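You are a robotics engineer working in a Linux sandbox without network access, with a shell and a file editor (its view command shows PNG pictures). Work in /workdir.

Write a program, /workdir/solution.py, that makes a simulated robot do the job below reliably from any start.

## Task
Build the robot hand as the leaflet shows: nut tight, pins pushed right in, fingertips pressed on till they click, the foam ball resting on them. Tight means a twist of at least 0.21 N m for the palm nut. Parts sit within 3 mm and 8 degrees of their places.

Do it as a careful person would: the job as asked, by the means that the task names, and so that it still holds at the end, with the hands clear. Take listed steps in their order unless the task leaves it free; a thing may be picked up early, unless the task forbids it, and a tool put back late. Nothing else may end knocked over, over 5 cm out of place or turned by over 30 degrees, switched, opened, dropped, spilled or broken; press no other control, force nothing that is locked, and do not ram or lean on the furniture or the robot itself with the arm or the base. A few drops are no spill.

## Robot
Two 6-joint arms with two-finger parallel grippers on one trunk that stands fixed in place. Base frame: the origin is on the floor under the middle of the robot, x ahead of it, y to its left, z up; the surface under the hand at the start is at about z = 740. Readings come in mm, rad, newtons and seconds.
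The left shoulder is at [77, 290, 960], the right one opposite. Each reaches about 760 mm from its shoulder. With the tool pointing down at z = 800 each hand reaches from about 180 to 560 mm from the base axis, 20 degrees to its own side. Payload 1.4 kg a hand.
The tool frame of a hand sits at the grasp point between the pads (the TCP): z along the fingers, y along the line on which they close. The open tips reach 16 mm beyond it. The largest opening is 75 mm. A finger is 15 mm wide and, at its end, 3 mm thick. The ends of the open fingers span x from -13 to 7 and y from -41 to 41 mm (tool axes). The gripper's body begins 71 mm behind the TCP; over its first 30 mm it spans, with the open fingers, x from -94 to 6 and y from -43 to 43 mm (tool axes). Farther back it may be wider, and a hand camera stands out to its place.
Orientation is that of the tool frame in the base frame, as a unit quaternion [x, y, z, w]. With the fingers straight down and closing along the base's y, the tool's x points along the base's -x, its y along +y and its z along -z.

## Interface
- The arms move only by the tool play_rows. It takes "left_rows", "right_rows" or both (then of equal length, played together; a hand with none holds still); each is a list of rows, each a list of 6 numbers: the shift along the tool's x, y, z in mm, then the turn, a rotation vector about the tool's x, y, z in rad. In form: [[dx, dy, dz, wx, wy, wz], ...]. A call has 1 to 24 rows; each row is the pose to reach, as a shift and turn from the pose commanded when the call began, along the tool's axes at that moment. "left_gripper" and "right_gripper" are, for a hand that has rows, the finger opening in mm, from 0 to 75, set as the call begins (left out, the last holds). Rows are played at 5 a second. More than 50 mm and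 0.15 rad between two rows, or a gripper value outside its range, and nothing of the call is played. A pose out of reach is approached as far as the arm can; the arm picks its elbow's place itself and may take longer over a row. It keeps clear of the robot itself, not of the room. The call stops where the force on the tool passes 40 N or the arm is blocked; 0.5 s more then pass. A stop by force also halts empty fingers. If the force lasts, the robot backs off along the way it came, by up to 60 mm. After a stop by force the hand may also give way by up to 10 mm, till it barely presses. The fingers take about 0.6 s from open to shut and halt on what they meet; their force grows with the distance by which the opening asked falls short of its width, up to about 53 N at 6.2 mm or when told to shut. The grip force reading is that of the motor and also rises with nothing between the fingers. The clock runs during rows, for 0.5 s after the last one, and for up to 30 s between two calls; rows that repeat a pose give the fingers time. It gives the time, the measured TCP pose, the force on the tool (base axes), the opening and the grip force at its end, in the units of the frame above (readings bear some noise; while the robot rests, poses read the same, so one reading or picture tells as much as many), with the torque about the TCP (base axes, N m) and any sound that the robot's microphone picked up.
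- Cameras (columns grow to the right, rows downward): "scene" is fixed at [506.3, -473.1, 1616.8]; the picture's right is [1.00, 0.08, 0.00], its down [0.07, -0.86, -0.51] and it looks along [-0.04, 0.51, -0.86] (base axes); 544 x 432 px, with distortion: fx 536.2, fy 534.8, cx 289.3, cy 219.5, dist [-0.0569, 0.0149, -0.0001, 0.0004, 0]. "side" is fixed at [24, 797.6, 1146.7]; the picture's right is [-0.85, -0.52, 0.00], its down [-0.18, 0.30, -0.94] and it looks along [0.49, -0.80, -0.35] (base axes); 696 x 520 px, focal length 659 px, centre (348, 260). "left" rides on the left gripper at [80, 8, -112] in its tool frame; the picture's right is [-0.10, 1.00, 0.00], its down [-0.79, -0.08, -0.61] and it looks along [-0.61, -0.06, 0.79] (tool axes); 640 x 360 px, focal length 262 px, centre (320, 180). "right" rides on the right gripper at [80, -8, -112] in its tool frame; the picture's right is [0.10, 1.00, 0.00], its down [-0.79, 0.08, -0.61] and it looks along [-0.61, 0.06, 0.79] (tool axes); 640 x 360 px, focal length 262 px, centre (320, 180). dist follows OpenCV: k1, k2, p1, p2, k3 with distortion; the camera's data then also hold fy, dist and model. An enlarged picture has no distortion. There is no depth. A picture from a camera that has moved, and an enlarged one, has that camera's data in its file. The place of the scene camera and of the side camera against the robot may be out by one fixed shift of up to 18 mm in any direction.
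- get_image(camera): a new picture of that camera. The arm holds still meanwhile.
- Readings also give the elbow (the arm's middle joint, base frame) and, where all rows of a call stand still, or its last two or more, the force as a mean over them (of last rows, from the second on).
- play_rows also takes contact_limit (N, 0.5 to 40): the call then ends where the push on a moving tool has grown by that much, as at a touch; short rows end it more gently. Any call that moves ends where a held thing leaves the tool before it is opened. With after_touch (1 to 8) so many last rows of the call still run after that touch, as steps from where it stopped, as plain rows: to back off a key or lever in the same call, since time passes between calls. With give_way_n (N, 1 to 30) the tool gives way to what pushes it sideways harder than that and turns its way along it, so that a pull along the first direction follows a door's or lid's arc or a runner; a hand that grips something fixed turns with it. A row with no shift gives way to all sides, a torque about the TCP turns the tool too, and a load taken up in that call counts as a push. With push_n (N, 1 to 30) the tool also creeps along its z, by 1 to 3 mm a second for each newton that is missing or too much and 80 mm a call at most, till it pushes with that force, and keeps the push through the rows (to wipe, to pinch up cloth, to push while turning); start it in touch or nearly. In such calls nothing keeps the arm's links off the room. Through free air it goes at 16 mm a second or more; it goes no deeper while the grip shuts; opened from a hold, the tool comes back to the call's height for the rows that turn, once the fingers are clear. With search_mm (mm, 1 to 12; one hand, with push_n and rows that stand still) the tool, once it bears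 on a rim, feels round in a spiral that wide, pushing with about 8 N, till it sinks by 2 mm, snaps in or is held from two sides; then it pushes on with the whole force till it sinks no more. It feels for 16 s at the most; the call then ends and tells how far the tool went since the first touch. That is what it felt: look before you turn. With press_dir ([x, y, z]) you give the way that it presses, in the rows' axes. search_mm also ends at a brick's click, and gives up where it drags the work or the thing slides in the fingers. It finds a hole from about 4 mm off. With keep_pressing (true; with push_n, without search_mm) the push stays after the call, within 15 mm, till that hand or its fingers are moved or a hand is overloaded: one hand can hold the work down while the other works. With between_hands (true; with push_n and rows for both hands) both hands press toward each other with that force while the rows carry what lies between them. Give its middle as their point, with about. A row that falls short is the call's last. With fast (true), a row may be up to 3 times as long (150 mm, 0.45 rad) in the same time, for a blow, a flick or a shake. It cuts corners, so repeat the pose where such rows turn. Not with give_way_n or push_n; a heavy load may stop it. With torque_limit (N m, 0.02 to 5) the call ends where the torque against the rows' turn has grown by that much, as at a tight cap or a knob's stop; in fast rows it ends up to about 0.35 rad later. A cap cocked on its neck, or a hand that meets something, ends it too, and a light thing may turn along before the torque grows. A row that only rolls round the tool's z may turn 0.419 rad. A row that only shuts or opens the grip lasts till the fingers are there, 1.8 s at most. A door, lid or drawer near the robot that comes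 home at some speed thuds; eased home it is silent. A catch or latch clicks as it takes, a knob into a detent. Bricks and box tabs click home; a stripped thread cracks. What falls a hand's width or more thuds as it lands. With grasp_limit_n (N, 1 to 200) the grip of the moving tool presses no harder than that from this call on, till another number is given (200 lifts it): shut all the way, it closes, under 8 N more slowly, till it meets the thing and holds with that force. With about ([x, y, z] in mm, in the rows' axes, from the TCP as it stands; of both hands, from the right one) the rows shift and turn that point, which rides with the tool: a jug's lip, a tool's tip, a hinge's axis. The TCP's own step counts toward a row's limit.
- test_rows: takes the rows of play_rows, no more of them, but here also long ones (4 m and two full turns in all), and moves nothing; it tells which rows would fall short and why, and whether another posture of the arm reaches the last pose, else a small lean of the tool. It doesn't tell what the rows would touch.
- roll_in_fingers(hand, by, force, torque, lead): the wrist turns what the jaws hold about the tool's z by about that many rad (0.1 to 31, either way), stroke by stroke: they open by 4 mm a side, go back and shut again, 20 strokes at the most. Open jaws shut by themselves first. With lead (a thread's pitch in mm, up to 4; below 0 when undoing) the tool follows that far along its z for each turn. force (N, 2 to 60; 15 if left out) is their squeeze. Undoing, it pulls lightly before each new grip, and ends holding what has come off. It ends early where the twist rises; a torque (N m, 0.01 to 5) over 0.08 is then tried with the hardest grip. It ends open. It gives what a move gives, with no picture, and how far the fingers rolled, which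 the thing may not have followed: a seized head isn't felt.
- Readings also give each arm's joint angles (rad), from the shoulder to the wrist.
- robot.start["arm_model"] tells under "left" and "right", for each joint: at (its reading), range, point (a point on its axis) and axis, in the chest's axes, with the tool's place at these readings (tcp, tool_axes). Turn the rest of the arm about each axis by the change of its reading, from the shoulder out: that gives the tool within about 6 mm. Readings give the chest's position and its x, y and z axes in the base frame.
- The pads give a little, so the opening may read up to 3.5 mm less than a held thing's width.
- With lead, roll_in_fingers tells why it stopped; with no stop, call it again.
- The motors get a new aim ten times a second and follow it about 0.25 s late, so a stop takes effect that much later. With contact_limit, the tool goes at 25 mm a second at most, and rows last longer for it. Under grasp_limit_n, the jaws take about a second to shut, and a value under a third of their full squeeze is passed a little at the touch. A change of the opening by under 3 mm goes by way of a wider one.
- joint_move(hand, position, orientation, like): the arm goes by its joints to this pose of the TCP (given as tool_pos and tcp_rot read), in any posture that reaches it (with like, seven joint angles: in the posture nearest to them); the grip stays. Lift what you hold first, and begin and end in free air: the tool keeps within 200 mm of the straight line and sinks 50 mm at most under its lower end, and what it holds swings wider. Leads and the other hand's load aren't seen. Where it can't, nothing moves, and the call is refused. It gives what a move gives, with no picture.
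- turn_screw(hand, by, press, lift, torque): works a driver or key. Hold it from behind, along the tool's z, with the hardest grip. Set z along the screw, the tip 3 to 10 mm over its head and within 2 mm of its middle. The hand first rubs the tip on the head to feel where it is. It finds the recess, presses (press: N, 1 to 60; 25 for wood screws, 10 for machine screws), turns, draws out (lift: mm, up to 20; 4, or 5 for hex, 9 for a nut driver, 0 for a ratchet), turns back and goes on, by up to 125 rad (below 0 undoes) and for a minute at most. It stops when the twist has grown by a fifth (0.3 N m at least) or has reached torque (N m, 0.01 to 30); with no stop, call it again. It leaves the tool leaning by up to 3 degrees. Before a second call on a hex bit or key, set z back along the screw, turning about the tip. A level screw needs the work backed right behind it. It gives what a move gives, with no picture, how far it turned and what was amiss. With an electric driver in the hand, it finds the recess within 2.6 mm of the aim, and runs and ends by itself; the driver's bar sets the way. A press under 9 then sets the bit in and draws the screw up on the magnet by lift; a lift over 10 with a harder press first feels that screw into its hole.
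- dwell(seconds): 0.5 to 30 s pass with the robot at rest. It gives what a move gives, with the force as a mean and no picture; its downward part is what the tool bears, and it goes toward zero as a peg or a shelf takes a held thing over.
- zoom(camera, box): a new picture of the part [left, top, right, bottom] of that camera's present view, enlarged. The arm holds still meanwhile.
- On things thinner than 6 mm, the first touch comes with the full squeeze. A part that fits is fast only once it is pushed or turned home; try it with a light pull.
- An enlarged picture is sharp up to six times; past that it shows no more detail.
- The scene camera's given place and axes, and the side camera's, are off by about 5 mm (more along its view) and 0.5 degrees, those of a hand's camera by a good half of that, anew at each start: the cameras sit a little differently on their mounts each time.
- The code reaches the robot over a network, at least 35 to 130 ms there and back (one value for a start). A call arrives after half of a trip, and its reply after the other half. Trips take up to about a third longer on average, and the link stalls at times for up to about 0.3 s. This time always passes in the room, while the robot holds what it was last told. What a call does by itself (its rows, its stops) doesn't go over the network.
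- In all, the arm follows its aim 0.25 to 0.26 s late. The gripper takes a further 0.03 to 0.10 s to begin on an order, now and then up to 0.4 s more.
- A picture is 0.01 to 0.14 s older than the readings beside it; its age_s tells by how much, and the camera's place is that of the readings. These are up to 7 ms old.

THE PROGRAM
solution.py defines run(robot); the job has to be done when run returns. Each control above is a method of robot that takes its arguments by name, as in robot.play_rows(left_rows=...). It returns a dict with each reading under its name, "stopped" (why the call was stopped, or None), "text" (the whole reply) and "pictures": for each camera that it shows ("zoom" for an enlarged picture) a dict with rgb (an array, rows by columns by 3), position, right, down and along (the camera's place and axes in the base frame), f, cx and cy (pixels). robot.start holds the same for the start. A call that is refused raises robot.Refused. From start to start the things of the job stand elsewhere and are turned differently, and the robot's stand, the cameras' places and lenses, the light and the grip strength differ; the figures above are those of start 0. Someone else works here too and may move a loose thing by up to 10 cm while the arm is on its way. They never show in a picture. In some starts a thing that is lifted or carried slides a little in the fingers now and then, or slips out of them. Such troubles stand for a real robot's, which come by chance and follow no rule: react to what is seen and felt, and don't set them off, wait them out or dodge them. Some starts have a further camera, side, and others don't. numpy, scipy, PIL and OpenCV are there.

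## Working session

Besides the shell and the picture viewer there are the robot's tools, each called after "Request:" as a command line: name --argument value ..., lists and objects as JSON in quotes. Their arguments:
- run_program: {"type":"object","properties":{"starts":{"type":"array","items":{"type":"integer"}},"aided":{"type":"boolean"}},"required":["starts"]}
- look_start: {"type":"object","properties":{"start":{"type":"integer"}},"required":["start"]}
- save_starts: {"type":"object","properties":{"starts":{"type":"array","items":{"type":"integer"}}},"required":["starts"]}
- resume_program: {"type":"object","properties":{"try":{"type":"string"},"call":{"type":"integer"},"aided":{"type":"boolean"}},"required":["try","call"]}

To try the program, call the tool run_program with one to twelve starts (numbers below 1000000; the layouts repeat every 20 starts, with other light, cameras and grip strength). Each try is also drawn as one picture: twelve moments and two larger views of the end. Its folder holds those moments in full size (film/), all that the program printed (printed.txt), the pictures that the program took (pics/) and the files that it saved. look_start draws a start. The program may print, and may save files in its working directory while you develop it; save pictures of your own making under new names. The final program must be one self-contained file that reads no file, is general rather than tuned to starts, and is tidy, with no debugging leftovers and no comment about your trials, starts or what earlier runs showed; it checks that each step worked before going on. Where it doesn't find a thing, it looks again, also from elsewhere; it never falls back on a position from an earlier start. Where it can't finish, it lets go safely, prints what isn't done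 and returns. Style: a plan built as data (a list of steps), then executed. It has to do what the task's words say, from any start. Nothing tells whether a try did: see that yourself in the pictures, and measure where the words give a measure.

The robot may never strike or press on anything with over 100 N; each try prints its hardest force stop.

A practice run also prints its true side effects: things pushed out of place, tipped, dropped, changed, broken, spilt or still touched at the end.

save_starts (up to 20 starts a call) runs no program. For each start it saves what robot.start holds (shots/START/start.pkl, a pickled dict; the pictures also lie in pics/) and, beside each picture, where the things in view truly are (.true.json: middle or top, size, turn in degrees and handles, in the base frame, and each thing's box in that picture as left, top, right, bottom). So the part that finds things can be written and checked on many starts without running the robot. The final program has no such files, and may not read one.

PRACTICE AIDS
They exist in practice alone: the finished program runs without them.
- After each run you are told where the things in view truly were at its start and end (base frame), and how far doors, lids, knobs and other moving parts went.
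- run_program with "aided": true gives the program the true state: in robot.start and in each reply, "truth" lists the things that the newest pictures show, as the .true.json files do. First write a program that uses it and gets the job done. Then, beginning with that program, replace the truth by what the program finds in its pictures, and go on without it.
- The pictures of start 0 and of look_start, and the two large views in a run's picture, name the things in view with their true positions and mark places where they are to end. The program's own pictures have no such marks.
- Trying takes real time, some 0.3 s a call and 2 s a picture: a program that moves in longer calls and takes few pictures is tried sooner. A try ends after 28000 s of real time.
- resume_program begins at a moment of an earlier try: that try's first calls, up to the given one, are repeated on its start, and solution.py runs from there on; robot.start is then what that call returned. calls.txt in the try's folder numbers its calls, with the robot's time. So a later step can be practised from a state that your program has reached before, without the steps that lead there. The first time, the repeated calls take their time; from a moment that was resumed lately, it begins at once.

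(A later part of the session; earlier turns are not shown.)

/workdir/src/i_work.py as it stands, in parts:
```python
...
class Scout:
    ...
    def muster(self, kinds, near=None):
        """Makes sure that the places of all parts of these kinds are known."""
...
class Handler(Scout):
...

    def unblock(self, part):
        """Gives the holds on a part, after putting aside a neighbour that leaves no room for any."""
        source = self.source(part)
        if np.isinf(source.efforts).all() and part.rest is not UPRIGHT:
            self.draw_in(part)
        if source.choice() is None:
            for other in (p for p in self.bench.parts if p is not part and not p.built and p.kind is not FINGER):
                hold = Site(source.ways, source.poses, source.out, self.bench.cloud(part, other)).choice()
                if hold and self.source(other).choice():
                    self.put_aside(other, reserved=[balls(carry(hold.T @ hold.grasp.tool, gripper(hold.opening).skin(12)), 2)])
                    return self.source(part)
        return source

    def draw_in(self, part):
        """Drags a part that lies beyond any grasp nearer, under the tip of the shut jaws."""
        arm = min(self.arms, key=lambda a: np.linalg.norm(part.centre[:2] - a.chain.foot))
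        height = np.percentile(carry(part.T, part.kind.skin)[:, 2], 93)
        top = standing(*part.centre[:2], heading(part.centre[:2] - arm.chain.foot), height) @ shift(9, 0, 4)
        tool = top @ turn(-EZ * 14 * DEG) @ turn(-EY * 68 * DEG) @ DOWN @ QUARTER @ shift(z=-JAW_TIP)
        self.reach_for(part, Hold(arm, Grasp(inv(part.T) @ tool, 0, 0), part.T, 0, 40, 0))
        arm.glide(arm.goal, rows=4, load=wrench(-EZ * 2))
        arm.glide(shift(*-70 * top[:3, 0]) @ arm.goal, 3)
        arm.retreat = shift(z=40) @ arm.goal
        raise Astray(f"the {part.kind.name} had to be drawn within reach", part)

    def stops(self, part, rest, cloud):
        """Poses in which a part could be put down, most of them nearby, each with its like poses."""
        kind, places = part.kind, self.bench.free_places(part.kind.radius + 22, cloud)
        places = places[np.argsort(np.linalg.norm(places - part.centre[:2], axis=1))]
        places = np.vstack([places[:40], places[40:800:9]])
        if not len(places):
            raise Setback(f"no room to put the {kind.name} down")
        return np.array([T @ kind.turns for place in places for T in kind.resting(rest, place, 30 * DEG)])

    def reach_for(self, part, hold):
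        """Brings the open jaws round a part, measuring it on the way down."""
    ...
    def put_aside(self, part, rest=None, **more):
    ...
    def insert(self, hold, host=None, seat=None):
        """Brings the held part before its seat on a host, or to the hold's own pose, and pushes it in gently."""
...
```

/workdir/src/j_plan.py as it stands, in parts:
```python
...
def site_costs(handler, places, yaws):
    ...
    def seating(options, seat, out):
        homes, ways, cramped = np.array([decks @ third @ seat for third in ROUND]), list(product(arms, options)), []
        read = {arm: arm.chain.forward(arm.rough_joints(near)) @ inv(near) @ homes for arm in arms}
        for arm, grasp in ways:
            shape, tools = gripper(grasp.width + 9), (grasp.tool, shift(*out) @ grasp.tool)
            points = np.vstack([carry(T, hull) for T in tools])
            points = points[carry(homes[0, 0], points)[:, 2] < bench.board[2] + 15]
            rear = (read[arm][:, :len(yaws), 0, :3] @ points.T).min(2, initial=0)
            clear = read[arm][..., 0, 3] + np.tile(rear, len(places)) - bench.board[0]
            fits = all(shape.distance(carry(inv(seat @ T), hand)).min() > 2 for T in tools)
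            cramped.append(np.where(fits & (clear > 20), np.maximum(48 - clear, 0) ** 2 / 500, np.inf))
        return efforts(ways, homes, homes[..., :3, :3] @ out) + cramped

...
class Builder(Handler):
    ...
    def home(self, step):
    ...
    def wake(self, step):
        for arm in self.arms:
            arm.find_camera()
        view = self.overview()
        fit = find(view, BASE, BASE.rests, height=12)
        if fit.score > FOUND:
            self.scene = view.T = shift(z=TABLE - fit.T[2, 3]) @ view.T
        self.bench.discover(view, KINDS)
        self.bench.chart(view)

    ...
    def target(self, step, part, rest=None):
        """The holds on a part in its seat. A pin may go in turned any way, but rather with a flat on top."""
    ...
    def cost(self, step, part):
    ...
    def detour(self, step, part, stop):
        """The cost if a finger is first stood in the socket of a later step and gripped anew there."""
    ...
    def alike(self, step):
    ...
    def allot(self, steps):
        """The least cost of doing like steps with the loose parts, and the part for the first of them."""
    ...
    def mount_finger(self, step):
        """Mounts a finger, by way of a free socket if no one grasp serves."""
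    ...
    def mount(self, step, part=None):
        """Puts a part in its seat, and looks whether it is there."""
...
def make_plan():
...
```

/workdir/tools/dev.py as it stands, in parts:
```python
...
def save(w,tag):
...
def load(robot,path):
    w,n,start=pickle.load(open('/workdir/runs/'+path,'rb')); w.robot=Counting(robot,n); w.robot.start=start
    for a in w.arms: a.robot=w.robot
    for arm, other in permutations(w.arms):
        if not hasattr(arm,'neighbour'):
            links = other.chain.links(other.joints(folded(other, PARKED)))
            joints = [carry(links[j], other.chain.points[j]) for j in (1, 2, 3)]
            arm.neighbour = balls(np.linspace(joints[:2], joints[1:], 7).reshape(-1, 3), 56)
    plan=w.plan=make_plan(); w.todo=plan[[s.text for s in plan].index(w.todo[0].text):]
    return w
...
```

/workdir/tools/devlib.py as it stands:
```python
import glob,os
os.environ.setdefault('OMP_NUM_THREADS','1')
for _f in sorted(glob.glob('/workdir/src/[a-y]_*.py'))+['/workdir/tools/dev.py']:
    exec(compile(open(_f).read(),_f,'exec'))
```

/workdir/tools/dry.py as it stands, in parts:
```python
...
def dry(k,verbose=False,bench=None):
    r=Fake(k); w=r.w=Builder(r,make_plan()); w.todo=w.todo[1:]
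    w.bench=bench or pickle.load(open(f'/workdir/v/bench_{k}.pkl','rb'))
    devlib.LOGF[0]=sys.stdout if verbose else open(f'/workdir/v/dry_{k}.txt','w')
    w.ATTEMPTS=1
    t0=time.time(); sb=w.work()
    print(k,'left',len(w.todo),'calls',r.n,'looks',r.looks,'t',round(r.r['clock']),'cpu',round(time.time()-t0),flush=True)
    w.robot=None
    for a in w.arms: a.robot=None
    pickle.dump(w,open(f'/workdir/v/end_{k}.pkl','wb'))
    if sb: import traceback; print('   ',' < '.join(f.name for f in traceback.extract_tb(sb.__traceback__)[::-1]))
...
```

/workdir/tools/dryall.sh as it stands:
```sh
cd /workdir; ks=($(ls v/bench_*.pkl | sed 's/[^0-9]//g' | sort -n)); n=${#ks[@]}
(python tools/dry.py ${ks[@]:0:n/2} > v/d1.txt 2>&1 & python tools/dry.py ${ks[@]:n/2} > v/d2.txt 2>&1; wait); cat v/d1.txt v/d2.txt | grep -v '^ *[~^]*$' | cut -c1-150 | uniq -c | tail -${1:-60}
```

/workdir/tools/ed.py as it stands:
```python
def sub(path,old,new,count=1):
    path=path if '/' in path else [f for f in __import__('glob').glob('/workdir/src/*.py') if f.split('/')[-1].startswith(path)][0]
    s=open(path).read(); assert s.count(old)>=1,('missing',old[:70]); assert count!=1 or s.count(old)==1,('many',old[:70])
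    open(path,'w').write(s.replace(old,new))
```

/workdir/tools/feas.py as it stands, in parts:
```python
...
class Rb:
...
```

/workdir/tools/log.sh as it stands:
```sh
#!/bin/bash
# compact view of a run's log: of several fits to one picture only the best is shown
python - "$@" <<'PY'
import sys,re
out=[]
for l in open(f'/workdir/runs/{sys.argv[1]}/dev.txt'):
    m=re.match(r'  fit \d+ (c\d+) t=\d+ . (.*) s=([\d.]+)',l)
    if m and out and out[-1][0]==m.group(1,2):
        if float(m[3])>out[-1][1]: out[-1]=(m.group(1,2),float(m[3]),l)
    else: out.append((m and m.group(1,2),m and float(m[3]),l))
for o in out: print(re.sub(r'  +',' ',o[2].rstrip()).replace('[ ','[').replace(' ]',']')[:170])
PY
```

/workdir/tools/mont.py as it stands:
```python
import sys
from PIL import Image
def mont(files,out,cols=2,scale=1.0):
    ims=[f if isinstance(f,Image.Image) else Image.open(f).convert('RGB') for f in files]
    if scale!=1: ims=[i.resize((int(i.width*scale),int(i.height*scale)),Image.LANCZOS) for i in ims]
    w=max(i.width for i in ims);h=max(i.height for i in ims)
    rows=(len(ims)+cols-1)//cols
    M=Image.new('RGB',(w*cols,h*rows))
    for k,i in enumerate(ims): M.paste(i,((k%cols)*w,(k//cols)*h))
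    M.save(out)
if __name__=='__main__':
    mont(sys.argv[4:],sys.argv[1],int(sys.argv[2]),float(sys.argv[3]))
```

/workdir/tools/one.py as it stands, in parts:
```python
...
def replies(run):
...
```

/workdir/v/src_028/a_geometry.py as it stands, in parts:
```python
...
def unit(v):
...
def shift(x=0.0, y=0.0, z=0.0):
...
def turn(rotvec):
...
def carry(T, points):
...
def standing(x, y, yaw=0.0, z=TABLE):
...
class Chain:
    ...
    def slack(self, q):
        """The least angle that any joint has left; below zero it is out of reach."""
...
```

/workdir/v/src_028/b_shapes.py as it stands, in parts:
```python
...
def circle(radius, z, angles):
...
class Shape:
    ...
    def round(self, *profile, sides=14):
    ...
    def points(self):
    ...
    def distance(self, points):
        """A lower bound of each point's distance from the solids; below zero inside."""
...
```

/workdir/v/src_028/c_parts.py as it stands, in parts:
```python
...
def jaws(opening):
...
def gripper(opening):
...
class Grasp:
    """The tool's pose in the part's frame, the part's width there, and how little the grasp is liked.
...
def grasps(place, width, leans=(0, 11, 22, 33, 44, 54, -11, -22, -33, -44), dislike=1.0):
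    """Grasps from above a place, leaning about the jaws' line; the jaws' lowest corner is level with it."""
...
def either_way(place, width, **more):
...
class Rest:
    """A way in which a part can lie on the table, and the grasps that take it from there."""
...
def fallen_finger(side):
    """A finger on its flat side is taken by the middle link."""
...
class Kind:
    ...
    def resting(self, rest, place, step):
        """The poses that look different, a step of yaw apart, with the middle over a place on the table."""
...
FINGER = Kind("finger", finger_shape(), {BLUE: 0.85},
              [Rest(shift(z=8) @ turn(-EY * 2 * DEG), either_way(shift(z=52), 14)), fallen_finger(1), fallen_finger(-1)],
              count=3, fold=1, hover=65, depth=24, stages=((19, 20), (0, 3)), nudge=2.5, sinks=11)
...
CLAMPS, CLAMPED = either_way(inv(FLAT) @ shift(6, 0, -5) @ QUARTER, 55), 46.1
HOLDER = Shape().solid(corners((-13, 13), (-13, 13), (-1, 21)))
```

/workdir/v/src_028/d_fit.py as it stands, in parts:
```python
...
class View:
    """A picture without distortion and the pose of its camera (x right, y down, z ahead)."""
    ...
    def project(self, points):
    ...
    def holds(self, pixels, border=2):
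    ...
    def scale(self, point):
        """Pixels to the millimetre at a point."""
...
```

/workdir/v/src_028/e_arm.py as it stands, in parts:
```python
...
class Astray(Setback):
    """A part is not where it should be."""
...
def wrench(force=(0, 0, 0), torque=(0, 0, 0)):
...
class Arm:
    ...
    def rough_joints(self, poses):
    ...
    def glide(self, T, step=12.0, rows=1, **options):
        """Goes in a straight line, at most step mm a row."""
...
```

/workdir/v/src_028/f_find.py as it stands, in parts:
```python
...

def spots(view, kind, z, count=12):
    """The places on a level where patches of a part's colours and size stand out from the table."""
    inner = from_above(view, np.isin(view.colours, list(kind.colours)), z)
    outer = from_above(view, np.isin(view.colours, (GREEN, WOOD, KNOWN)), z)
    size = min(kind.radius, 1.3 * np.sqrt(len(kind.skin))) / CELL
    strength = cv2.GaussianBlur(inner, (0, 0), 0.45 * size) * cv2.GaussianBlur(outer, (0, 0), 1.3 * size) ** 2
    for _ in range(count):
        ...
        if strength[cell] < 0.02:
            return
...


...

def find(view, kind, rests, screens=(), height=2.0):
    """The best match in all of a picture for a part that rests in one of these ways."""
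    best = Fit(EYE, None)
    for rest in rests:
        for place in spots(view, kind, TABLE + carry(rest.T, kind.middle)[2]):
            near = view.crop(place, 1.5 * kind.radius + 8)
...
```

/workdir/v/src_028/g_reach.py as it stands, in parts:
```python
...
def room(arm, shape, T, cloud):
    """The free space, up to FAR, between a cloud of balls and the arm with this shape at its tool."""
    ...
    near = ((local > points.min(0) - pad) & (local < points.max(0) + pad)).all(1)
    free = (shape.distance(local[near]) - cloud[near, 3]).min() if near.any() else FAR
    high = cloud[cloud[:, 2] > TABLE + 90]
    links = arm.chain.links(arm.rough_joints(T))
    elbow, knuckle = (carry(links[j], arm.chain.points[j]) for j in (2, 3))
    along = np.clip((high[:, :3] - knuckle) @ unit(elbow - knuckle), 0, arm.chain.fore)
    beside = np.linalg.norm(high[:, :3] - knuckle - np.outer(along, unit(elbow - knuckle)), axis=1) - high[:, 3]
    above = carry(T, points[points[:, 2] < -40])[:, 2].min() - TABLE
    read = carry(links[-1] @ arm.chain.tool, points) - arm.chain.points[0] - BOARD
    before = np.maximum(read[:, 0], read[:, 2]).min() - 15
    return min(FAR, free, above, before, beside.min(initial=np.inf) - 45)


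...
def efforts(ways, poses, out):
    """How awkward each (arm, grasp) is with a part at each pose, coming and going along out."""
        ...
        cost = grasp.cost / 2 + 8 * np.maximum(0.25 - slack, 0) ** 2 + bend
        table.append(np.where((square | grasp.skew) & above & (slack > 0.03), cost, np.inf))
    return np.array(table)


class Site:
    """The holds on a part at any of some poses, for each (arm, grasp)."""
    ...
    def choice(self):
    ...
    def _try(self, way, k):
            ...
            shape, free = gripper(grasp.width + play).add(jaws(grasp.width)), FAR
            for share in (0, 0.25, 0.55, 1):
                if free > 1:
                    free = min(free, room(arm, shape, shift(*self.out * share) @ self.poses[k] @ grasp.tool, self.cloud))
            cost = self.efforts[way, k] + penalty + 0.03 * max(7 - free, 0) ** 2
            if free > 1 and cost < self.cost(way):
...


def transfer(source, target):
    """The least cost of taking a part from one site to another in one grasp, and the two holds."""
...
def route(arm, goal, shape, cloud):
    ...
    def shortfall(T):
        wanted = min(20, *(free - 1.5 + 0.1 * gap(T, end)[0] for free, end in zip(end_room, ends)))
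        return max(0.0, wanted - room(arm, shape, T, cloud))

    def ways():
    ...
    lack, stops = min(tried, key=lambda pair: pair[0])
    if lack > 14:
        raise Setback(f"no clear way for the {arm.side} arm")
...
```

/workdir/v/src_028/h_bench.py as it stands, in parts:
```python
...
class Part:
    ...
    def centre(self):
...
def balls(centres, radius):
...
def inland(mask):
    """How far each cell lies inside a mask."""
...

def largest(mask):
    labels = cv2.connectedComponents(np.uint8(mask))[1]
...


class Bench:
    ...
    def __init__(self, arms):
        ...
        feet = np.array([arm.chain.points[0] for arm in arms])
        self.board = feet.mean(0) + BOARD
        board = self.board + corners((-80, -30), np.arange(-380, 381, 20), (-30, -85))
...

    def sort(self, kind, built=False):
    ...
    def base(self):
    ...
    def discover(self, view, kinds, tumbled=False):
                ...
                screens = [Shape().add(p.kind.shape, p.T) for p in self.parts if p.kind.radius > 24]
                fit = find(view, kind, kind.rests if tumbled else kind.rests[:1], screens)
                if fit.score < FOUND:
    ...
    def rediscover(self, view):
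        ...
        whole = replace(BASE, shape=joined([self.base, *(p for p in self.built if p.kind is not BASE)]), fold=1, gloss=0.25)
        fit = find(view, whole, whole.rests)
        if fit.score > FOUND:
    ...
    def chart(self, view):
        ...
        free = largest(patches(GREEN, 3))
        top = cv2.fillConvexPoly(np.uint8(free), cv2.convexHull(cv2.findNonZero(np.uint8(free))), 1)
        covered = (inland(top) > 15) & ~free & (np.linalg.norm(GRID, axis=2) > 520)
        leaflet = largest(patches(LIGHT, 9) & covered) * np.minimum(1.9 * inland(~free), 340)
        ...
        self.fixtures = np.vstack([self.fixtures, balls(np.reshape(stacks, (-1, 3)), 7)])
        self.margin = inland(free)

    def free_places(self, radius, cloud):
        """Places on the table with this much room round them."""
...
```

```bash
cd /workdir; cat > /tmp/w1.py <<'E'
import sys; sys.path.insert(0,'/workdir/tools')
from feas import *
r=Rb(0); ims=[]
for cam,side in (('side','left'),('scene','left'),('scene','right')):
    a=Arm(r,side); c=a.chain; v=View(r.start['pictures'][cam]); wr=carry(c.tool,c.wrist)
    if not ims: print(c.wrist,(c.points[3:]-wr).round(),c.axes[3:].round(2))
    ax=c.axes[4]*np.sign(c.axes[4]@(c.points[4]-wr))
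    im=cv2.resize(v.rgb,None,fx=3,fy=3,interpolation=cv2.INTER_CUBIC); im=np.uint8(255*(im/255)**.55)
    P=lambda p:tuple(np.int32((v.project(p)+.5)*3).tolist())
    for p,col in [(c.points[3],(255,0,0)),(c.tool[:3,3],(255,0,0))]+[(wr+ax*k,(0,255,0)) for k in (0,40,80,120)]: cv2.circle(im,P(p),3,col,-1)
    for p in (wr+ax*60,c.points[3]): cv2.circle(im,P(p),int(40*3*v.scale(p)),(255,255,0),1)
    x,y=P(wr); h=int(190*3*v.scale(wr)); im=cv2.copyMakeBorder(im,h,h,h,h,0)[y:y+2*h,x:x+2*h]; ims.append(cv2.resize(im,(400,400)))
Image.fromarray(np.hstack(ims)).save('v/m.png')
E
python /tmp/w1.py
```

```text
[ -44.     0.1 -166.3] [[ -1.   0.  74.]
 [ 34. -20.   1.]
 [  0.  -1. -35.]] [[ 0.5  0.9  0. ]
 [ 0.9 -0.5  0. ]
 [-0.   0.   1. ]]Traceback (most recent call last):
  File "/tmp/w1.py", line 12, in <module>
    x,y=P(wr); h=int(190*3*v.scale(wr)); im=cv2.copyMakeBorder(im,h,h,h,h,0)[y:y+2*h,x:x+2*h]; ims.append(cv2.resize(im,(400,400)))
                                                                                                          ~~~~~~~~~~^^^^^^^^^^^^^^
cv2.error: OpenCV(4.12.0) /io/opencv/modules/imgproc/src/resize.cpp:4208: error: (-215:Assertion failed) !ssize.empty() in function 'resize'
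```

View /workdir/v/m.png

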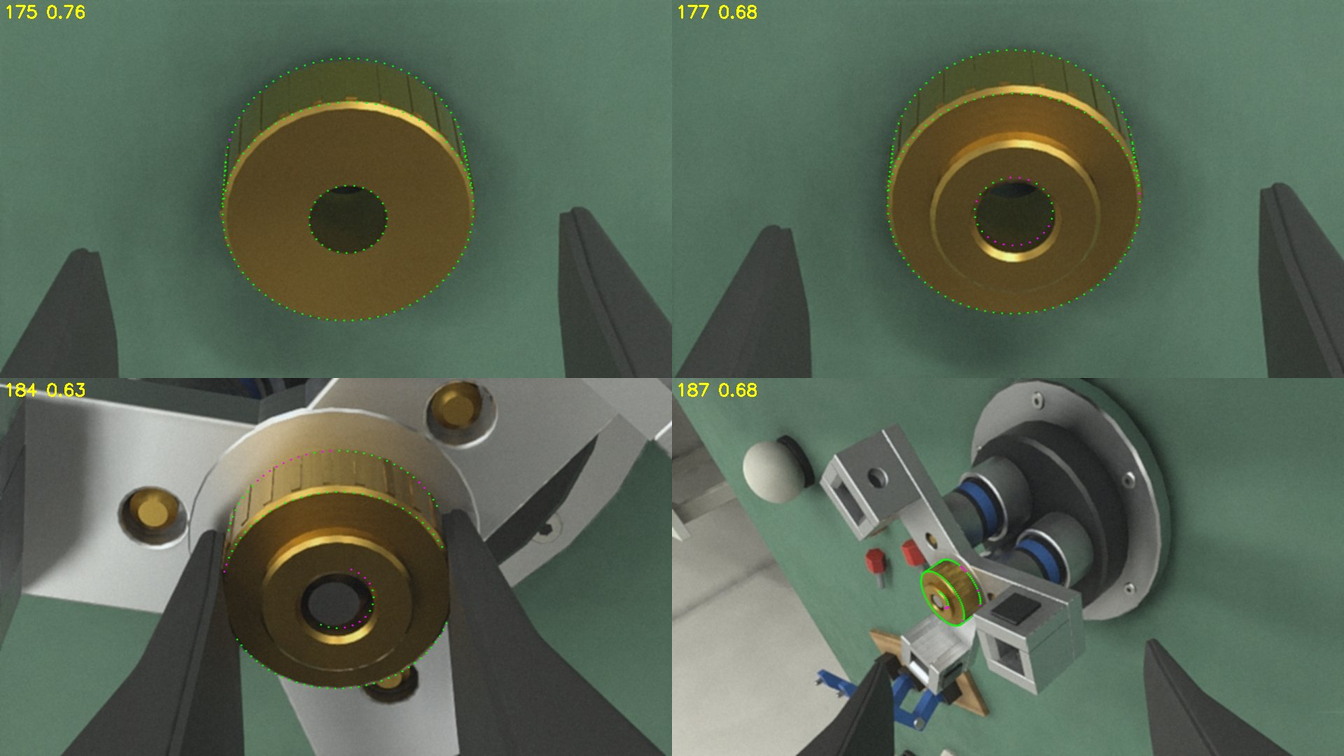

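```bash
cd /workdir; sed -i "s/for cam,side in .*/for cam,side in (('side','left'),('side','right')):/" /tmp/w1.py; python /tmp/w1.py >/dev/null && echo ok
```

```text
Traceback (most recent call last):
  File "/tmp/w1.py", line 12, in <module>
    x,y=P(wr); h=int(190*3*v.scale(wr)); im=cv2.copyMakeBorder(im,h,h,h,h,0)[y:y+2*h,x:x+2*h]; ims.append(cv2.resize(im,(400,400)))
                                                                                                          ~~~~~~~~~~^^^^^^^^^^^^^^
cv2.error: OpenCV(4.12.0) /io/opencv/modules/imgproc/src/resize.cpp:4208: error: (-215:Assertion failed) !ssize.empty() in function 'resize'
```

```bash
cd /workdir; python - <<'E'
s=open('/tmp/w1.py').read()
s=s.replace("r=Rb(0); ims=[]","ims=[]").replace("for cam,side in (('side','left'),('side','right')):","for k,cam,side in product(range(20),('side','scene'),('left','right')):\n    r=Rb(k)\n    if cam not in r.start['pictures'] or len(ims)>5: continue")
s=s.replace("    ax=","    if not v.holds(v.project(wr),45) or abs(unit(v.T[:3,3]-wr)@c.axes[4])>.5: continue\n    ax=").replace("(400,400)","(330,330)").replace("np.hstack(ims)","np.vstack([np.hstack(ims[:3]),np.hstack(ims[-3:])])").replace('190*3','160*3')
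open('/tmp/w1.py','w').write(s)
E
python /tmp/w1.py >/dev/null && echo ok
```

```text
ok
```

View /workdir/v/m.png

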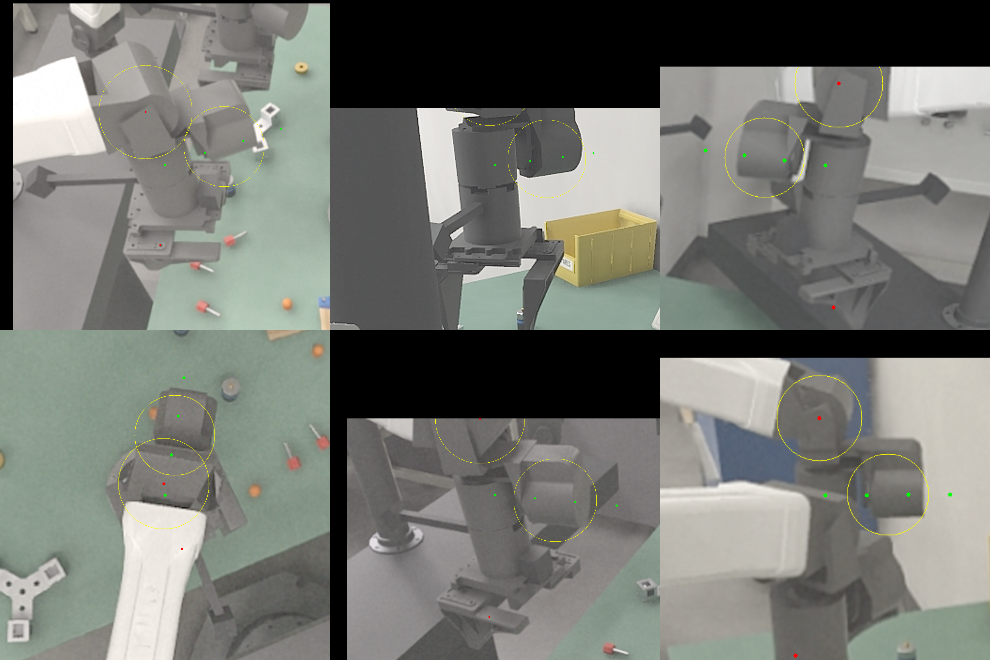

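```bash
cd /workdir; cat > /tmp/ed3.py <<'E'
import sys; sys.path.insert(0,'tools')
from ed import sub
sub('g_','''    free = (shape.distance(local[near]) - cloud[near, 3]).min() if near.any() else FAR
    high = cloud[cloud[:, 2] > TABLE + 90]
    links = arm.chain.links(arm.rough_joints(T))
    elbow, knuckle = (carry(links[j], arm.chain.points[j]) for j in (2, 3))
    along = np.clip((high[:, :3] - knuckle) @ unit(elbow - knuckle), 0, arm.chain.fore)
    beside = np.linalg.norm(high[:, :3] - knuckle - np.outer(along, unit(elbow - knuckle)), axis=1) - high[:, 3]
    above = carry(T, points[points[:, 2] < -40])[:, 2].min() - TABLE
    read = carry(links[-1] @ arm.chain.tool, points) - arm.chain.points[0] - BOARD
    before = np.maximum(read[:, 0], read[:, 2]).min() - 15
    return min(FAR, free, above, before, beside.min(initial=np.inf) - 45)
''','''    free = (shape.distance(local[near]) - cloud[near, 3] - 4 * (local[near, 2] < -60)).min() if near.any() else FAR
    links = arm.chain.links(arm.rough_joints(T))
    read = links[-1] @ arm.chain.tool
    elbow, knuckle, hinge = (carry(T @ inv(read) @ links[j], arm.chain.points[j]) for j in (2, 3, 4))
    motor, high = hinge + 0.75 * (hinge - carry(T, arm.chain.wrist)), cloud[cloud[:, 2] > TABLE + 70]
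    for bone in (elbow - knuckle, motor - knuckle):
        along = np.clip((high[:, :3] - knuckle) @ bone / (bone @ bone), 0, 1)
        free = min(free, (np.linalg.norm(high[:, :3] - knuckle - np.outer(along, bone), axis=1) - high[:, 3]).min() - 48)
    above = carry(T, points[points[:, 2] < -40])[:, 2].min() - TABLE
    before = (carry(read, points) - arm.chain.points[0] - BOARD)[:, ::2].max(1).min() - 20
    return min(FAR, free, above, before)
''')
sub('g_','(slack > 0.03), cost','(slack > 0.05), cost')
sub('g_','''            for share in (0, 0.25, 0.55, 1):
                if free > 1:
                    free = min(free, room(arm, shape, shift(*self.out * share) @ self.poses[k] @ grasp.tool, self.cloud))
''','''            for share, rise, sway in ((0, 0, 0), (1, 0, 6), (0.25, 0, 0), (0.55, 0, 0), (1, 35, 6), (1, 80, 6)):
                if free > 1:
                    T = shift(*self.out * share + EZ * rise) @ self.poses[k] @ grasp.tool
                    free = min(free, room(arm, shape, T, self.cloud) - sway)
''')
sub('g_','''        return max(0.0, wanted - room(arm, shape, T, cloud))
''','''        return max(0.0, wanted - room(arm, shape, T, cloud)) / max(wanted, 6)
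''')
sub('g_','if lack > 14:','if lack > 0.7:')
sub('j_','(clear > 20), np.maximum(48 - clear, 0)','(clear > 29), np.maximum(55 - clear, 0)')
# where parts are looked for
sub('f_','def spots(view, kind, z, count=12):','def spots(view, kind, z, area, count=12):')
sub('f_','''strength = cv2.GaussianBlur(inner''','''strength = area * cv2.GaussianBlur(inner''')
sub('f_','def find(view, kind, rests, screens=(), height=2.0):','def find(view, kind, rests, area, screens=(), height=2.0):')
sub('f_','kind.middle)[2]):','kind.middle)[2], area):')
sub('f_','"""The best match in all of a picture for','"""The best match on an area of the table for')
sub('h_','''        self.board = feet''','''        self.area = np.linalg.norm(GRID[:, :, None] - feet[:, :2], axis=3).min(2) < 800
        self.board = feet''')
sub('h_','kind.rests[:1], screens)','kind.rests[:1], self.area, screens)')
sub('h_','whole.rests)','whole.rests, self.area)')
sub('j_','BASE.rests, height=12','BASE.rests, self.bench.area, height=12')
sub('h_','''        top = cv2.fillConvexPoly(np.uint8(free), cv2.convexHull(cv2.findNonZero(np.uint8(free))), 1)
        covered = (inland(top) > 15) & ~free''','''        covered = (inland(enclosed(free)) > 15) & ~free''')
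sub('h_','''        self.margin = inland(free)
''','''        self.margin, self.area = inland(free), self.area & (free | ~enclosed(leaflet > 0))
''')
sub('h_','''def largest(mask):''','''def enclosed(mask):
    cells = np.uint8(mask)
    return cv2.fillConvexPoly(cells, cv2.convexHull(cv2.findNonZero(cells)), 1) > 0 if mask.any() else mask


def largest(mask):''')
s=open('src/i_work.py').read(); a=s.index('    def unblock'); b=s.index('    def stops')
s=s[:a]+'''    def unblock(self, part):
        """Gives the holds on a part, after putting aside a neighbour that leaves no room for any."""
        source = self.source(part)
        if source.choice() is None:
            for other in (p for p in self.bench.parts if p is not part and not p.built and p.rest is not UPRIGHT):
                if np.linalg.norm(other.centre - part.centre) < 200:
                    hold = Site(source.ways, source.poses, source.out, self.bench.cloud(part, other)).choice()
                    if hold and self.source(other).choice():
                        self.put_aside(other, reserved=[balls(carry(hold.T @ hold.grasp.tool, gripper(hold.opening).skin(12)), 2)])
                        return self.source(part)
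            if part.rest is not UPRIGHT:
                self.drag(part)
        return source

    def drag(self, part):
        """Drags a part that no grasp gets at towards the open table, under the tip of the shut jaws."""
        cloud, skin = self.bench.cloud(part), carry(part.T, part.kind.skin)
        places = self.bench.free_places(part.kind.radius + 35, cloud)
        reach = cdist(places, [arm.chain.foot for arm in self.arms]).min(1)
        places = places[(np.abs(reach - 450) < 150) & (np.linalg.norm(places - self.bench.base.T[:2, 3], axis=1) > 150)]
        stroke = 70 * np.r_[unit(min(places - part.centre[:2], key=np.linalg.norm)), 0]
        top = skin[skin[:, 2] >= np.percentile(skin[:, 2], 90 if part.kind.fold > 1 else 0)]
        spot = top[np.linalg.norm(top - top.mean(0) - 0.13 * stroke - 6 * EZ, axis=1).argmin()]
        ways = self.ways([replace(poke, tool=inv(part.T) @ shift(*spot) @ poke.tool) for poke in POKES])
        hold = transfer(*(Site(ways, shift(*way) @ part.T[None], 40 * EZ, cloud) for way in (0 * stroke, stroke)))[1]
        if hold:
            arm = hold.arm
            self.reach_for(part, replace(hold, opening=0))
            arm.glide(arm.goal, rows=4, load=wrench(-EZ * 2))
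            arm.glide(shift(*stroke) @ arm.goal, 3)
            arm.retreat = shift(z=40) @ arm.goal
            raise Astray(f"the {part.kind.name} had to be dragged within reach", part)

'''+s[b:]
open('src/i_work.py','w').write(s)
sub('c_','''HOLDER = ''','''POKES = [Grasp(standing(0, 0, yaw * DEG, 4) @ turn(-EY * lean * DEG) @ DOWN @ turn(EZ * roll * DEG) @ shift(z=-JAW_TIP), 0, lean / 70, True)
         for yaw, lean, roll in product(range(0, 360, 12), (10, 40, 68), (0, 90, -90))]
HOLDER = ''')
E
python /tmp/ed3.py; cat >> tools/last.py <<'E'
_last2=last
def last(run,n=None):
    w=_last2(run,n)
    if not hasattr(w.bench,'area'): w.bench.area=np.ones(GRID.shape[:2],bool)
    return w
E
cat > /tmp/d1.py <<'E'
import sys; sys.path.insert(0,'/workdir/tools')
from last import *
def show(part,hold):
    T=hold.T@hold.grasp.tool; print('  poke',hold.arm.side,round(hold.cost,2),T[:3,2],(carry(T,EZ*JAW_TIP)-part.centre),hold.arm.slack(T)); raise Enough
for run in ('024_start41','025_start41','029_start61'):
    w=before(run,'stand the wrist'); m=max(w.bench.sort(MOTOR),key=lambda p:p.T[0,3]); w.reach_for=show; t=time.time()
    print(run,m.centre)
    with suppress(Enough): w.drag(m)
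    print(time.time()-t)
E
python /tmp/d1.py
```

```text
024_start41 [800.35 201.08 765.37]
  poke left 0.56 [ 0.91 -0.19 -0.37] [-11.25  -5.55  20.68] 0.3874114154660028
0.41481852531433105
025_start41 [800.38 201.01 765.28]
  poke left 0.56 [ 0.91 -0.19 -0.37] [-11.26  -5.52  20.68] 0.3854658360253508
0.389878511428833
029_start61 [822.19 193.56 764.55]
  poke left 0.56 [ 0.91 -0.19 -0.37] [-6.31 -8.19 20.64] 0.2948514602727128
0.4012722969055176
```

```bash
cd /workdir; python - <<'E'
import sys; sys.path.insert(0,'tools')
from ed import sub
sub('i_','''        top = skin[skin[:, 2] >= np.percentile(skin[:, 2], 90 if part.kind.fold > 1 else 0)]
        spot = top[np.linalg.norm(top - top.mean(0) - 0.13 * stroke - 6 * EZ, axis=1).argmin()]
''','''        top = skin[skin[:, 2] > np.percentile(skin[:, 2], 80) - 1]
        spot = top[np.argsort(np.linalg.norm(top - top.mean(0) + 0.13 * stroke - 6 * EZ, axis=1))[:6]].mean(0)
''')
sub('h_','.min(2) < 800','.min(2) < 830')
E
python /tmp/d1.py; cat > /tmp/d2.py <<'E'
import sys; sys.path.insert(0,'/workdir/tools')
from last import *
def show(part,hold):
    T=hold.T@hold.grasp.tool; print('  poke',hold.arm.side,round(hold.cost,2),T[:3,2],carry(inv(part.T)@T,EZ*JAW_TIP)); raise Enough
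for run in ('029_start55','029_start62'):
    w=last(run); step=w.todo[0]; w.reach_for=show
    f=w.bench.sort(FINGER)[0]; w.bench.parts=[p for p in w.bench.parts if p.built or p is f]
    for side in (1,2):
        t=w.target(step,f,FINGER.rests[side]); print(run,side,np.array([t.cost(k) for k in range(len(t.ways))]),t.efforts.min(1))
    f.T=FINGER.resting(FINGER.rests[1],w.bench.base.T[:2,3]+(100,-30),1)[1]
    with suppress(Enough): w.drag(f)
E
python /tmp/d2.py; bash tools/log.sh 029_start55 | sed -n '/drop finger/,$p' | cut -c1-120 | head -24
```

```text
024_start41 [800.35 201.08 765.37]
  poke left 0.6 [ 0.85 -0.38 -0.37] [ 7.8   2.93 21.57] 0.2093228257862283
0.3865818977355957
025_start41 [800.38 201.01 765.28]
  poke left 0.6 [ 0.85 -0.38 -0.37] [ 7.81  2.91 21.57] 0.20611225040107906
0.36504030227661133
029_start61 [822.19 193.56 764.55]
  poke left 0.59 [ 0.85 -0.38 -0.37] [ 5.65  5.48 21.6 ] 0.2129293650186248
0.37912726402282715
029_start55 1 [inf inf inf inf inf inf inf inf inf inf inf inf] [inf inf inf inf inf inf inf inf inf inf inf inf]
029_start55 2 [ inf  inf 1.03 0.89 1.12  inf 0.63 0.62 0.68 0.71 0.88  inf] [ inf  inf 0.35 0.35 0.57  inf 0.01 0.01 0.01 0.17 0.33  inf]
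  poke left 0.1 [ 0.09 -0.15 -0.98] [-0.25 10.97 38.91]
029_start62 1 [inf inf inf inf inf inf inf inf inf inf inf inf] [inf inf inf inf inf inf inf inf inf inf inf inf]
029_start62 2 [ inf  inf  inf  inf  inf  inf 0.62 0.83 0.83 0.58 0.61  inf] [ inf  inf  inf  inf  inf  inf 0.08 0.09 0.09 0.09 0.12  inf]
  poke right 0.19 [ 0.12  0.13 -0.98] [-0.25 10.97 38.91]
### simulated drop finger 3 17
### at [538.5 -87. 801.9]
!!! setback simulated drop dropping < fly < travel < insert < g < mount < mount_finger < work
 fit 267 c576 t=835 r finger s=0.61 n=518 d=[-1.7 4.1 3.2] r=[0. -1.1 0.4] z=5.5 tilt=[-50.9 26.3]
 fit 268 c578 t=836 r finger s=0.56 n=467 d=[0.6 -0.3 0.1] r=[0.1 -0.3 0.] z=5.7 tilt=[-50.9 26.3]
 call 584 play_rows None {'right hand out of reach, approached as far as the arm can': 'row 17 (row 17: joint 4 at its e
!!! setback the right arm fell short play < follow < glide < draw_in < unblock < fetch < mount < mount_finger < work
 fit 269 c591 t=852 r finger s=0.64 n=509 d=[0.3 -0.9 0.2] r=[-0.1 0.2 -0.1] z=5.8 tilt=[-50.8 26.4]
 fit 270 c593 t=853 r finger s=0.57 n=476 d=[0.3 -0. 0.1] r=[0. -0.2 0.] z=6.0 tilt=[-50.8 26.4]
 call 597 play_rows None {'right hand out of reach, approached as far as the arm can': 'row 22 (row 22: joint 4 at its e
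!!! setback the right arm fell short play < follow < glide < draw_in < unblock < fetch < mount < mount_finger < work
 fit 271 c604 t=868 r finger s=0.10 n=479 d=[-12.9 -20.1 -0.6] r=[0.1 0.1 -6.] z=5.3 tilt=[-47.8 31.5]
!!! setback the finger is not where it was sight < reach_for < draw_in < unblock < fetch < mount < mount_finger < work
!!! setback no grasp takes the finger to its place fetch < mount < mount_finger < work
!!! setback no grasp takes the finger to its place fetch < mount < mount_finger < work
!!! setback no grasp takes the finger to its place fetch < mount < mount_finger < work
```

```bash
cd /workdir; python - <<'E'
import sys; sys.path.insert(0,'tools')
from ed import sub
sub('c_','''    options = grasps(place, 13.5, (-52, -44, -33, -22, -11)) + grasps(place @ shift(-2) @ turn(EZ * np.pi), 13.5, (-11,))
''','''    options = grasps(place, 13.5, (-52, -44, -33, -22, -11, 11, 33))
    options += grasps(place @ shift(-2) @ turn(EZ * np.pi), 13.5, (-11, 11, 33))
''')
sub('j_','''        """Mounts a finger, by way of a free socket if no one grasp serves."""
        if step.name not in self.named:
            part = self.allot(self.alike(step))[1]
            stop = min(self.alike(step), key=partial(self.detour, step, part))
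            if self.detour(step, part, stop) < self.cost(step, part):
                self.mount(stop, part)
                self.named.pop(stop.name).built = False
            self.mount(step, part)
        else:
            self.mount(step)
''','''        """Mounts a finger, by way of a free socket if it has fallen or if no one grasp serves."""
        if step.name in self.named:
            return self.mount(step)
        self.muster([FINGER])
        free = [s for s in self.alike(step) if all(gap(p.T, self.home(s))[0] > 20 for p in self.bench.sort(FINGER))]
        for part in (p for p in self.bench.sort(FINGER) if p.rest is not UPRIGHT):
            self.lodge(min(free, key=lambda s: (self.cost(s, part), self.target(s, part).choice() is None)), part)
            return self.mount_finger(step)
        part = self.allot(self.alike(step))[1]
        stop = min(free, key=partial(self.detour, step, part), default=step)
        if self.detour(step, part, stop) < self.cost(step, part):
            self.lodge(stop, part)
        self.mount(step, part)

    def lodge(self, step, part):
        """Stands a finger in the socket of a step for the time being."""
        try:
            self.mount(step, part)
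        finally:
            self.named.pop(step.name, part).built = False
''')
E
bash tools/log.sh 029_start66 | sed -n '/drop finger/,$p' | grep -B1 "not where" | grep fit | cut -c1-120; n=($(bash tools/log.sh 029_start66 | sed -n '/drop finger/,$p' | grep -B1 "not where" | grep fit | awk '{print $2}')); python tools/mont.py v/m.png 2 0.55 runs/029_start66/fit/${n[0]}.jpg runs/029_start66/fit/${n[3]}.jpg
```

```text
 fit 281 c672 t=978 l finger s=0.04 n=278 d=[-2. 1.4 -3.3] r=[0.5 1.6 0.6] z=3.2 tilt=[-11.3 56.2]
 fit 282 c706 t=1032 l finger s=0.07 n=289 d=[-3.1 -4.4 5.] r=[-0.6 0.3 -9.8] z=13.8 tilt=[-0.7 57.3]
 fit 283 c799 t=1171 l finger s=0.05 n=297 d=[-1.4 -1.5 -1.] r=[0.2 -0.8 -2.8] z=6.1 tilt=[-8.8 56.6]
 fit 284 c833 t=1226 l finger s=0.03 n=315 d=[-2.1 -0.1 -1.5] r=[0.8 1.5 -1.] z=5.1 tilt=[-9.8 56.5]
 fit 285 c867 t=1279 l finger s=0.03 n=310 d=[-1.4 1.6 -2.9] r=[0.9 2.5 -0.1] z=3.5 tilt=[-10.2 56.4]
 fit 286 c901 t=1333 l finger s=0.03 n=293 d=[-0.7 2. -2.8] r=[1.3 2.4 1.5] z=3.6 tilt=[-11.5 56.1]
```

View /workdir/v/m.png

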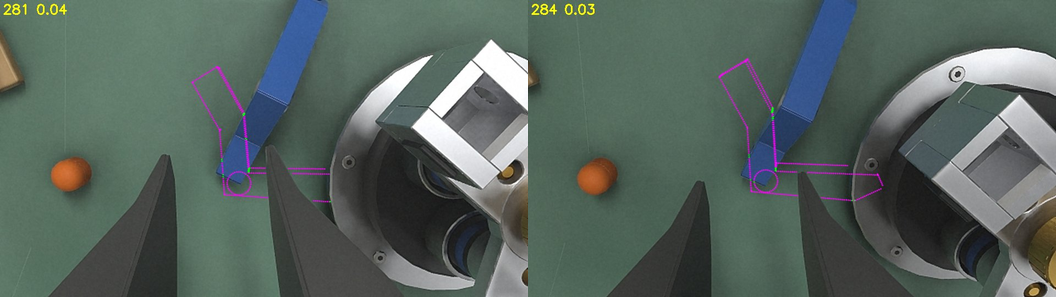

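```bash
cd /workdir; python - <<'E'
import sys; sys.path.insert(0,'tools')
from ed import sub
sub('c_','''either_way(shift(z=52), 14)), fallen_finger(1), fallen_finger(-1)],''','''either_way(shift(z=52), 14)), fallen_finger(1), fallen_finger(-1),
               Rest(shift(z=6.5) @ turn(-EY * 67.3 * DEG), either_way(shift(6, 0, 50), 14))],''')
sub('tools/dry.py','''    devlib.LOGF''','''    w.bench.area=np.ones(GRID.shape[:2],bool)
    devlib.LOGF''')
sub('tools/dev.py','''    plan=w.plan=make_plan(); w.todo''','''    if not hasattr(w.bench,'area'): w.bench.area=np.ones(GRID.shape[:2],bool)
    plan=w.plan=make_plan(); w.todo''')
E
cat > tools/slips.py <<'E'
import sys; sys.path.insert(0,'/workdir/tools')
from one import replies
import glob,numpy as np
for f in sorted(glob.glob(f'/workdir/runs/{sys.argv[1]}*/dev.txt')):
    if 'left the tool' not in open(f).read(): continue
    run=f.split('/')[3]
    try: R=replies(run)
    except Exception: continue
    g=None
    for name,k,r in R[1:]:
        for s in('left','right'):
            if k.get(s+'_gripper')==0: g=(r['clock'],np.array(r[s+'_tool_pos']),s,r[s+'_grip_width'])
        if g and 'left the tool' in str(r.get('stopped')): print(run[:3]+run[9:],'w',g[3],'dt',round(r['clock']-g[0],1),(r[g[2]+'_tool_pos']-g[1]).round().astype(int).tolist(),end='; ')
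E
python tools/slips.py 02; timeout 570 bash tools/dryall.sh
```

```text
02233 w 25.1 dt 3.7 [1, 0, 75]; 02233 w 17.0 dt 5.2 [15, 33, 224]; 02234 w 24.8 dt 4.9 [27, -184, 77]; 02239 w 26.1 dt 5.6 [-19, -298, 127]; 02447 w 25.1 dt 3.7 [-4, -1, 74]; 02447 w 27.7 dt 5.1 [0, -47, 96]; 02541 w 27.0 dt 6.6 [-147, -113, 85]; 02545 w 26.7 dt 3.4 [-2, -1, 39]; 02547 w 17.2 dt 4.4 [-7, 3, 74]; 02851 w 24.9 dt 4.5 [-36, -87, 81]; 02856 w 25.0 dt 3.8 [1, -1, 73]; 02955 w 24.8 dt 4.7 [37, -106, 78]; 02965 w 27.8 dt 3.5 [0, -2, 61]; 02966 w 26.5 dt 5.0 [14, -60, 75]; 
```

```bash
cd /workdir; ps aux | grep -E "dry|python" | head; cat tools/dryall.sh; tail -n 30 v/d1.txt v/d2.txt; wc -l src/*.py
```

```text
agent     9728  0.0  0.0   4320  2696 ?        S    12:23   0:00 grep -E dry|python
cd /workdir; ks=($(ls v/bench_*.pkl | sed 's/[^0-9]//g' | sort -n)); n=${#ks[@]}
(python tools/dry.py ${ks[@]:0:n/2} > v/d1.txt 2>&1 & python tools/dry.py ${ks[@]:n/2} > v/d2.txt 2>&1; wait); cat v/d1.txt v/d2.txt | grep -v '^ *[~^]*$' | cut -c1-150 | uniq -c | tail -${1:-60}
==> v/d1.txt <==
0 left 0 calls 429 looks 146 t 811 cpu 77
stand the wrist base within reach: the motor had to be dragged within reach
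1 left 23 calls 7 looks 2 t 19 cpu 3
    drag < unblock < fetch < put_aside < set_base < work
2 left 0 calls 441 looks 149 t 824 cpu 79
3 left 0 calls 453 looks 152 t 853 cpu 94
4 left 0 calls 430 looks 149 t 776 cpu 97
   lag (np.float64(75.86324748176166), np.float64(0.23356714133605228))
   lag (np.float64(76.57888576346748), np.float64(0.23081236909594002))
5 left 0 calls 417 looks 146 t 770 cpu 70
6 left 0 calls 403 looks 143 t 741 cpu 75
7 left 0 calls 402 looks 146 t 710 cpu 71

==> v/d2.txt <==
10 left 0 calls 430 looks 149 t 779 cpu 85
11 left 0 calls 411 looks 146 t 740 cpu 82
12 left 0 calls 459 looks 150 t 861 cpu 98
put the second pin on the palm plate: no grasp takes the pin to its place
13 left 9 calls 281 looks 98 t 518 cpu 80
    fetch < mount < work
14 left 0 calls 380 looks 140 t 688 cpu 68
15 left 0 calls 430 looks 149 t 781 cpu 80
   165 src/a_geometry.py
   143 src/b_shapes.py
   216 src/c_parts.py
   232 src/d_fit.py
   208 src/e_arm.py
    72 src/f_find.py
   173 src/g_reach.py
   167 src/h_bench.py
   481 src/i_work.py
   296 src/j_plan.py
  2153 total
```

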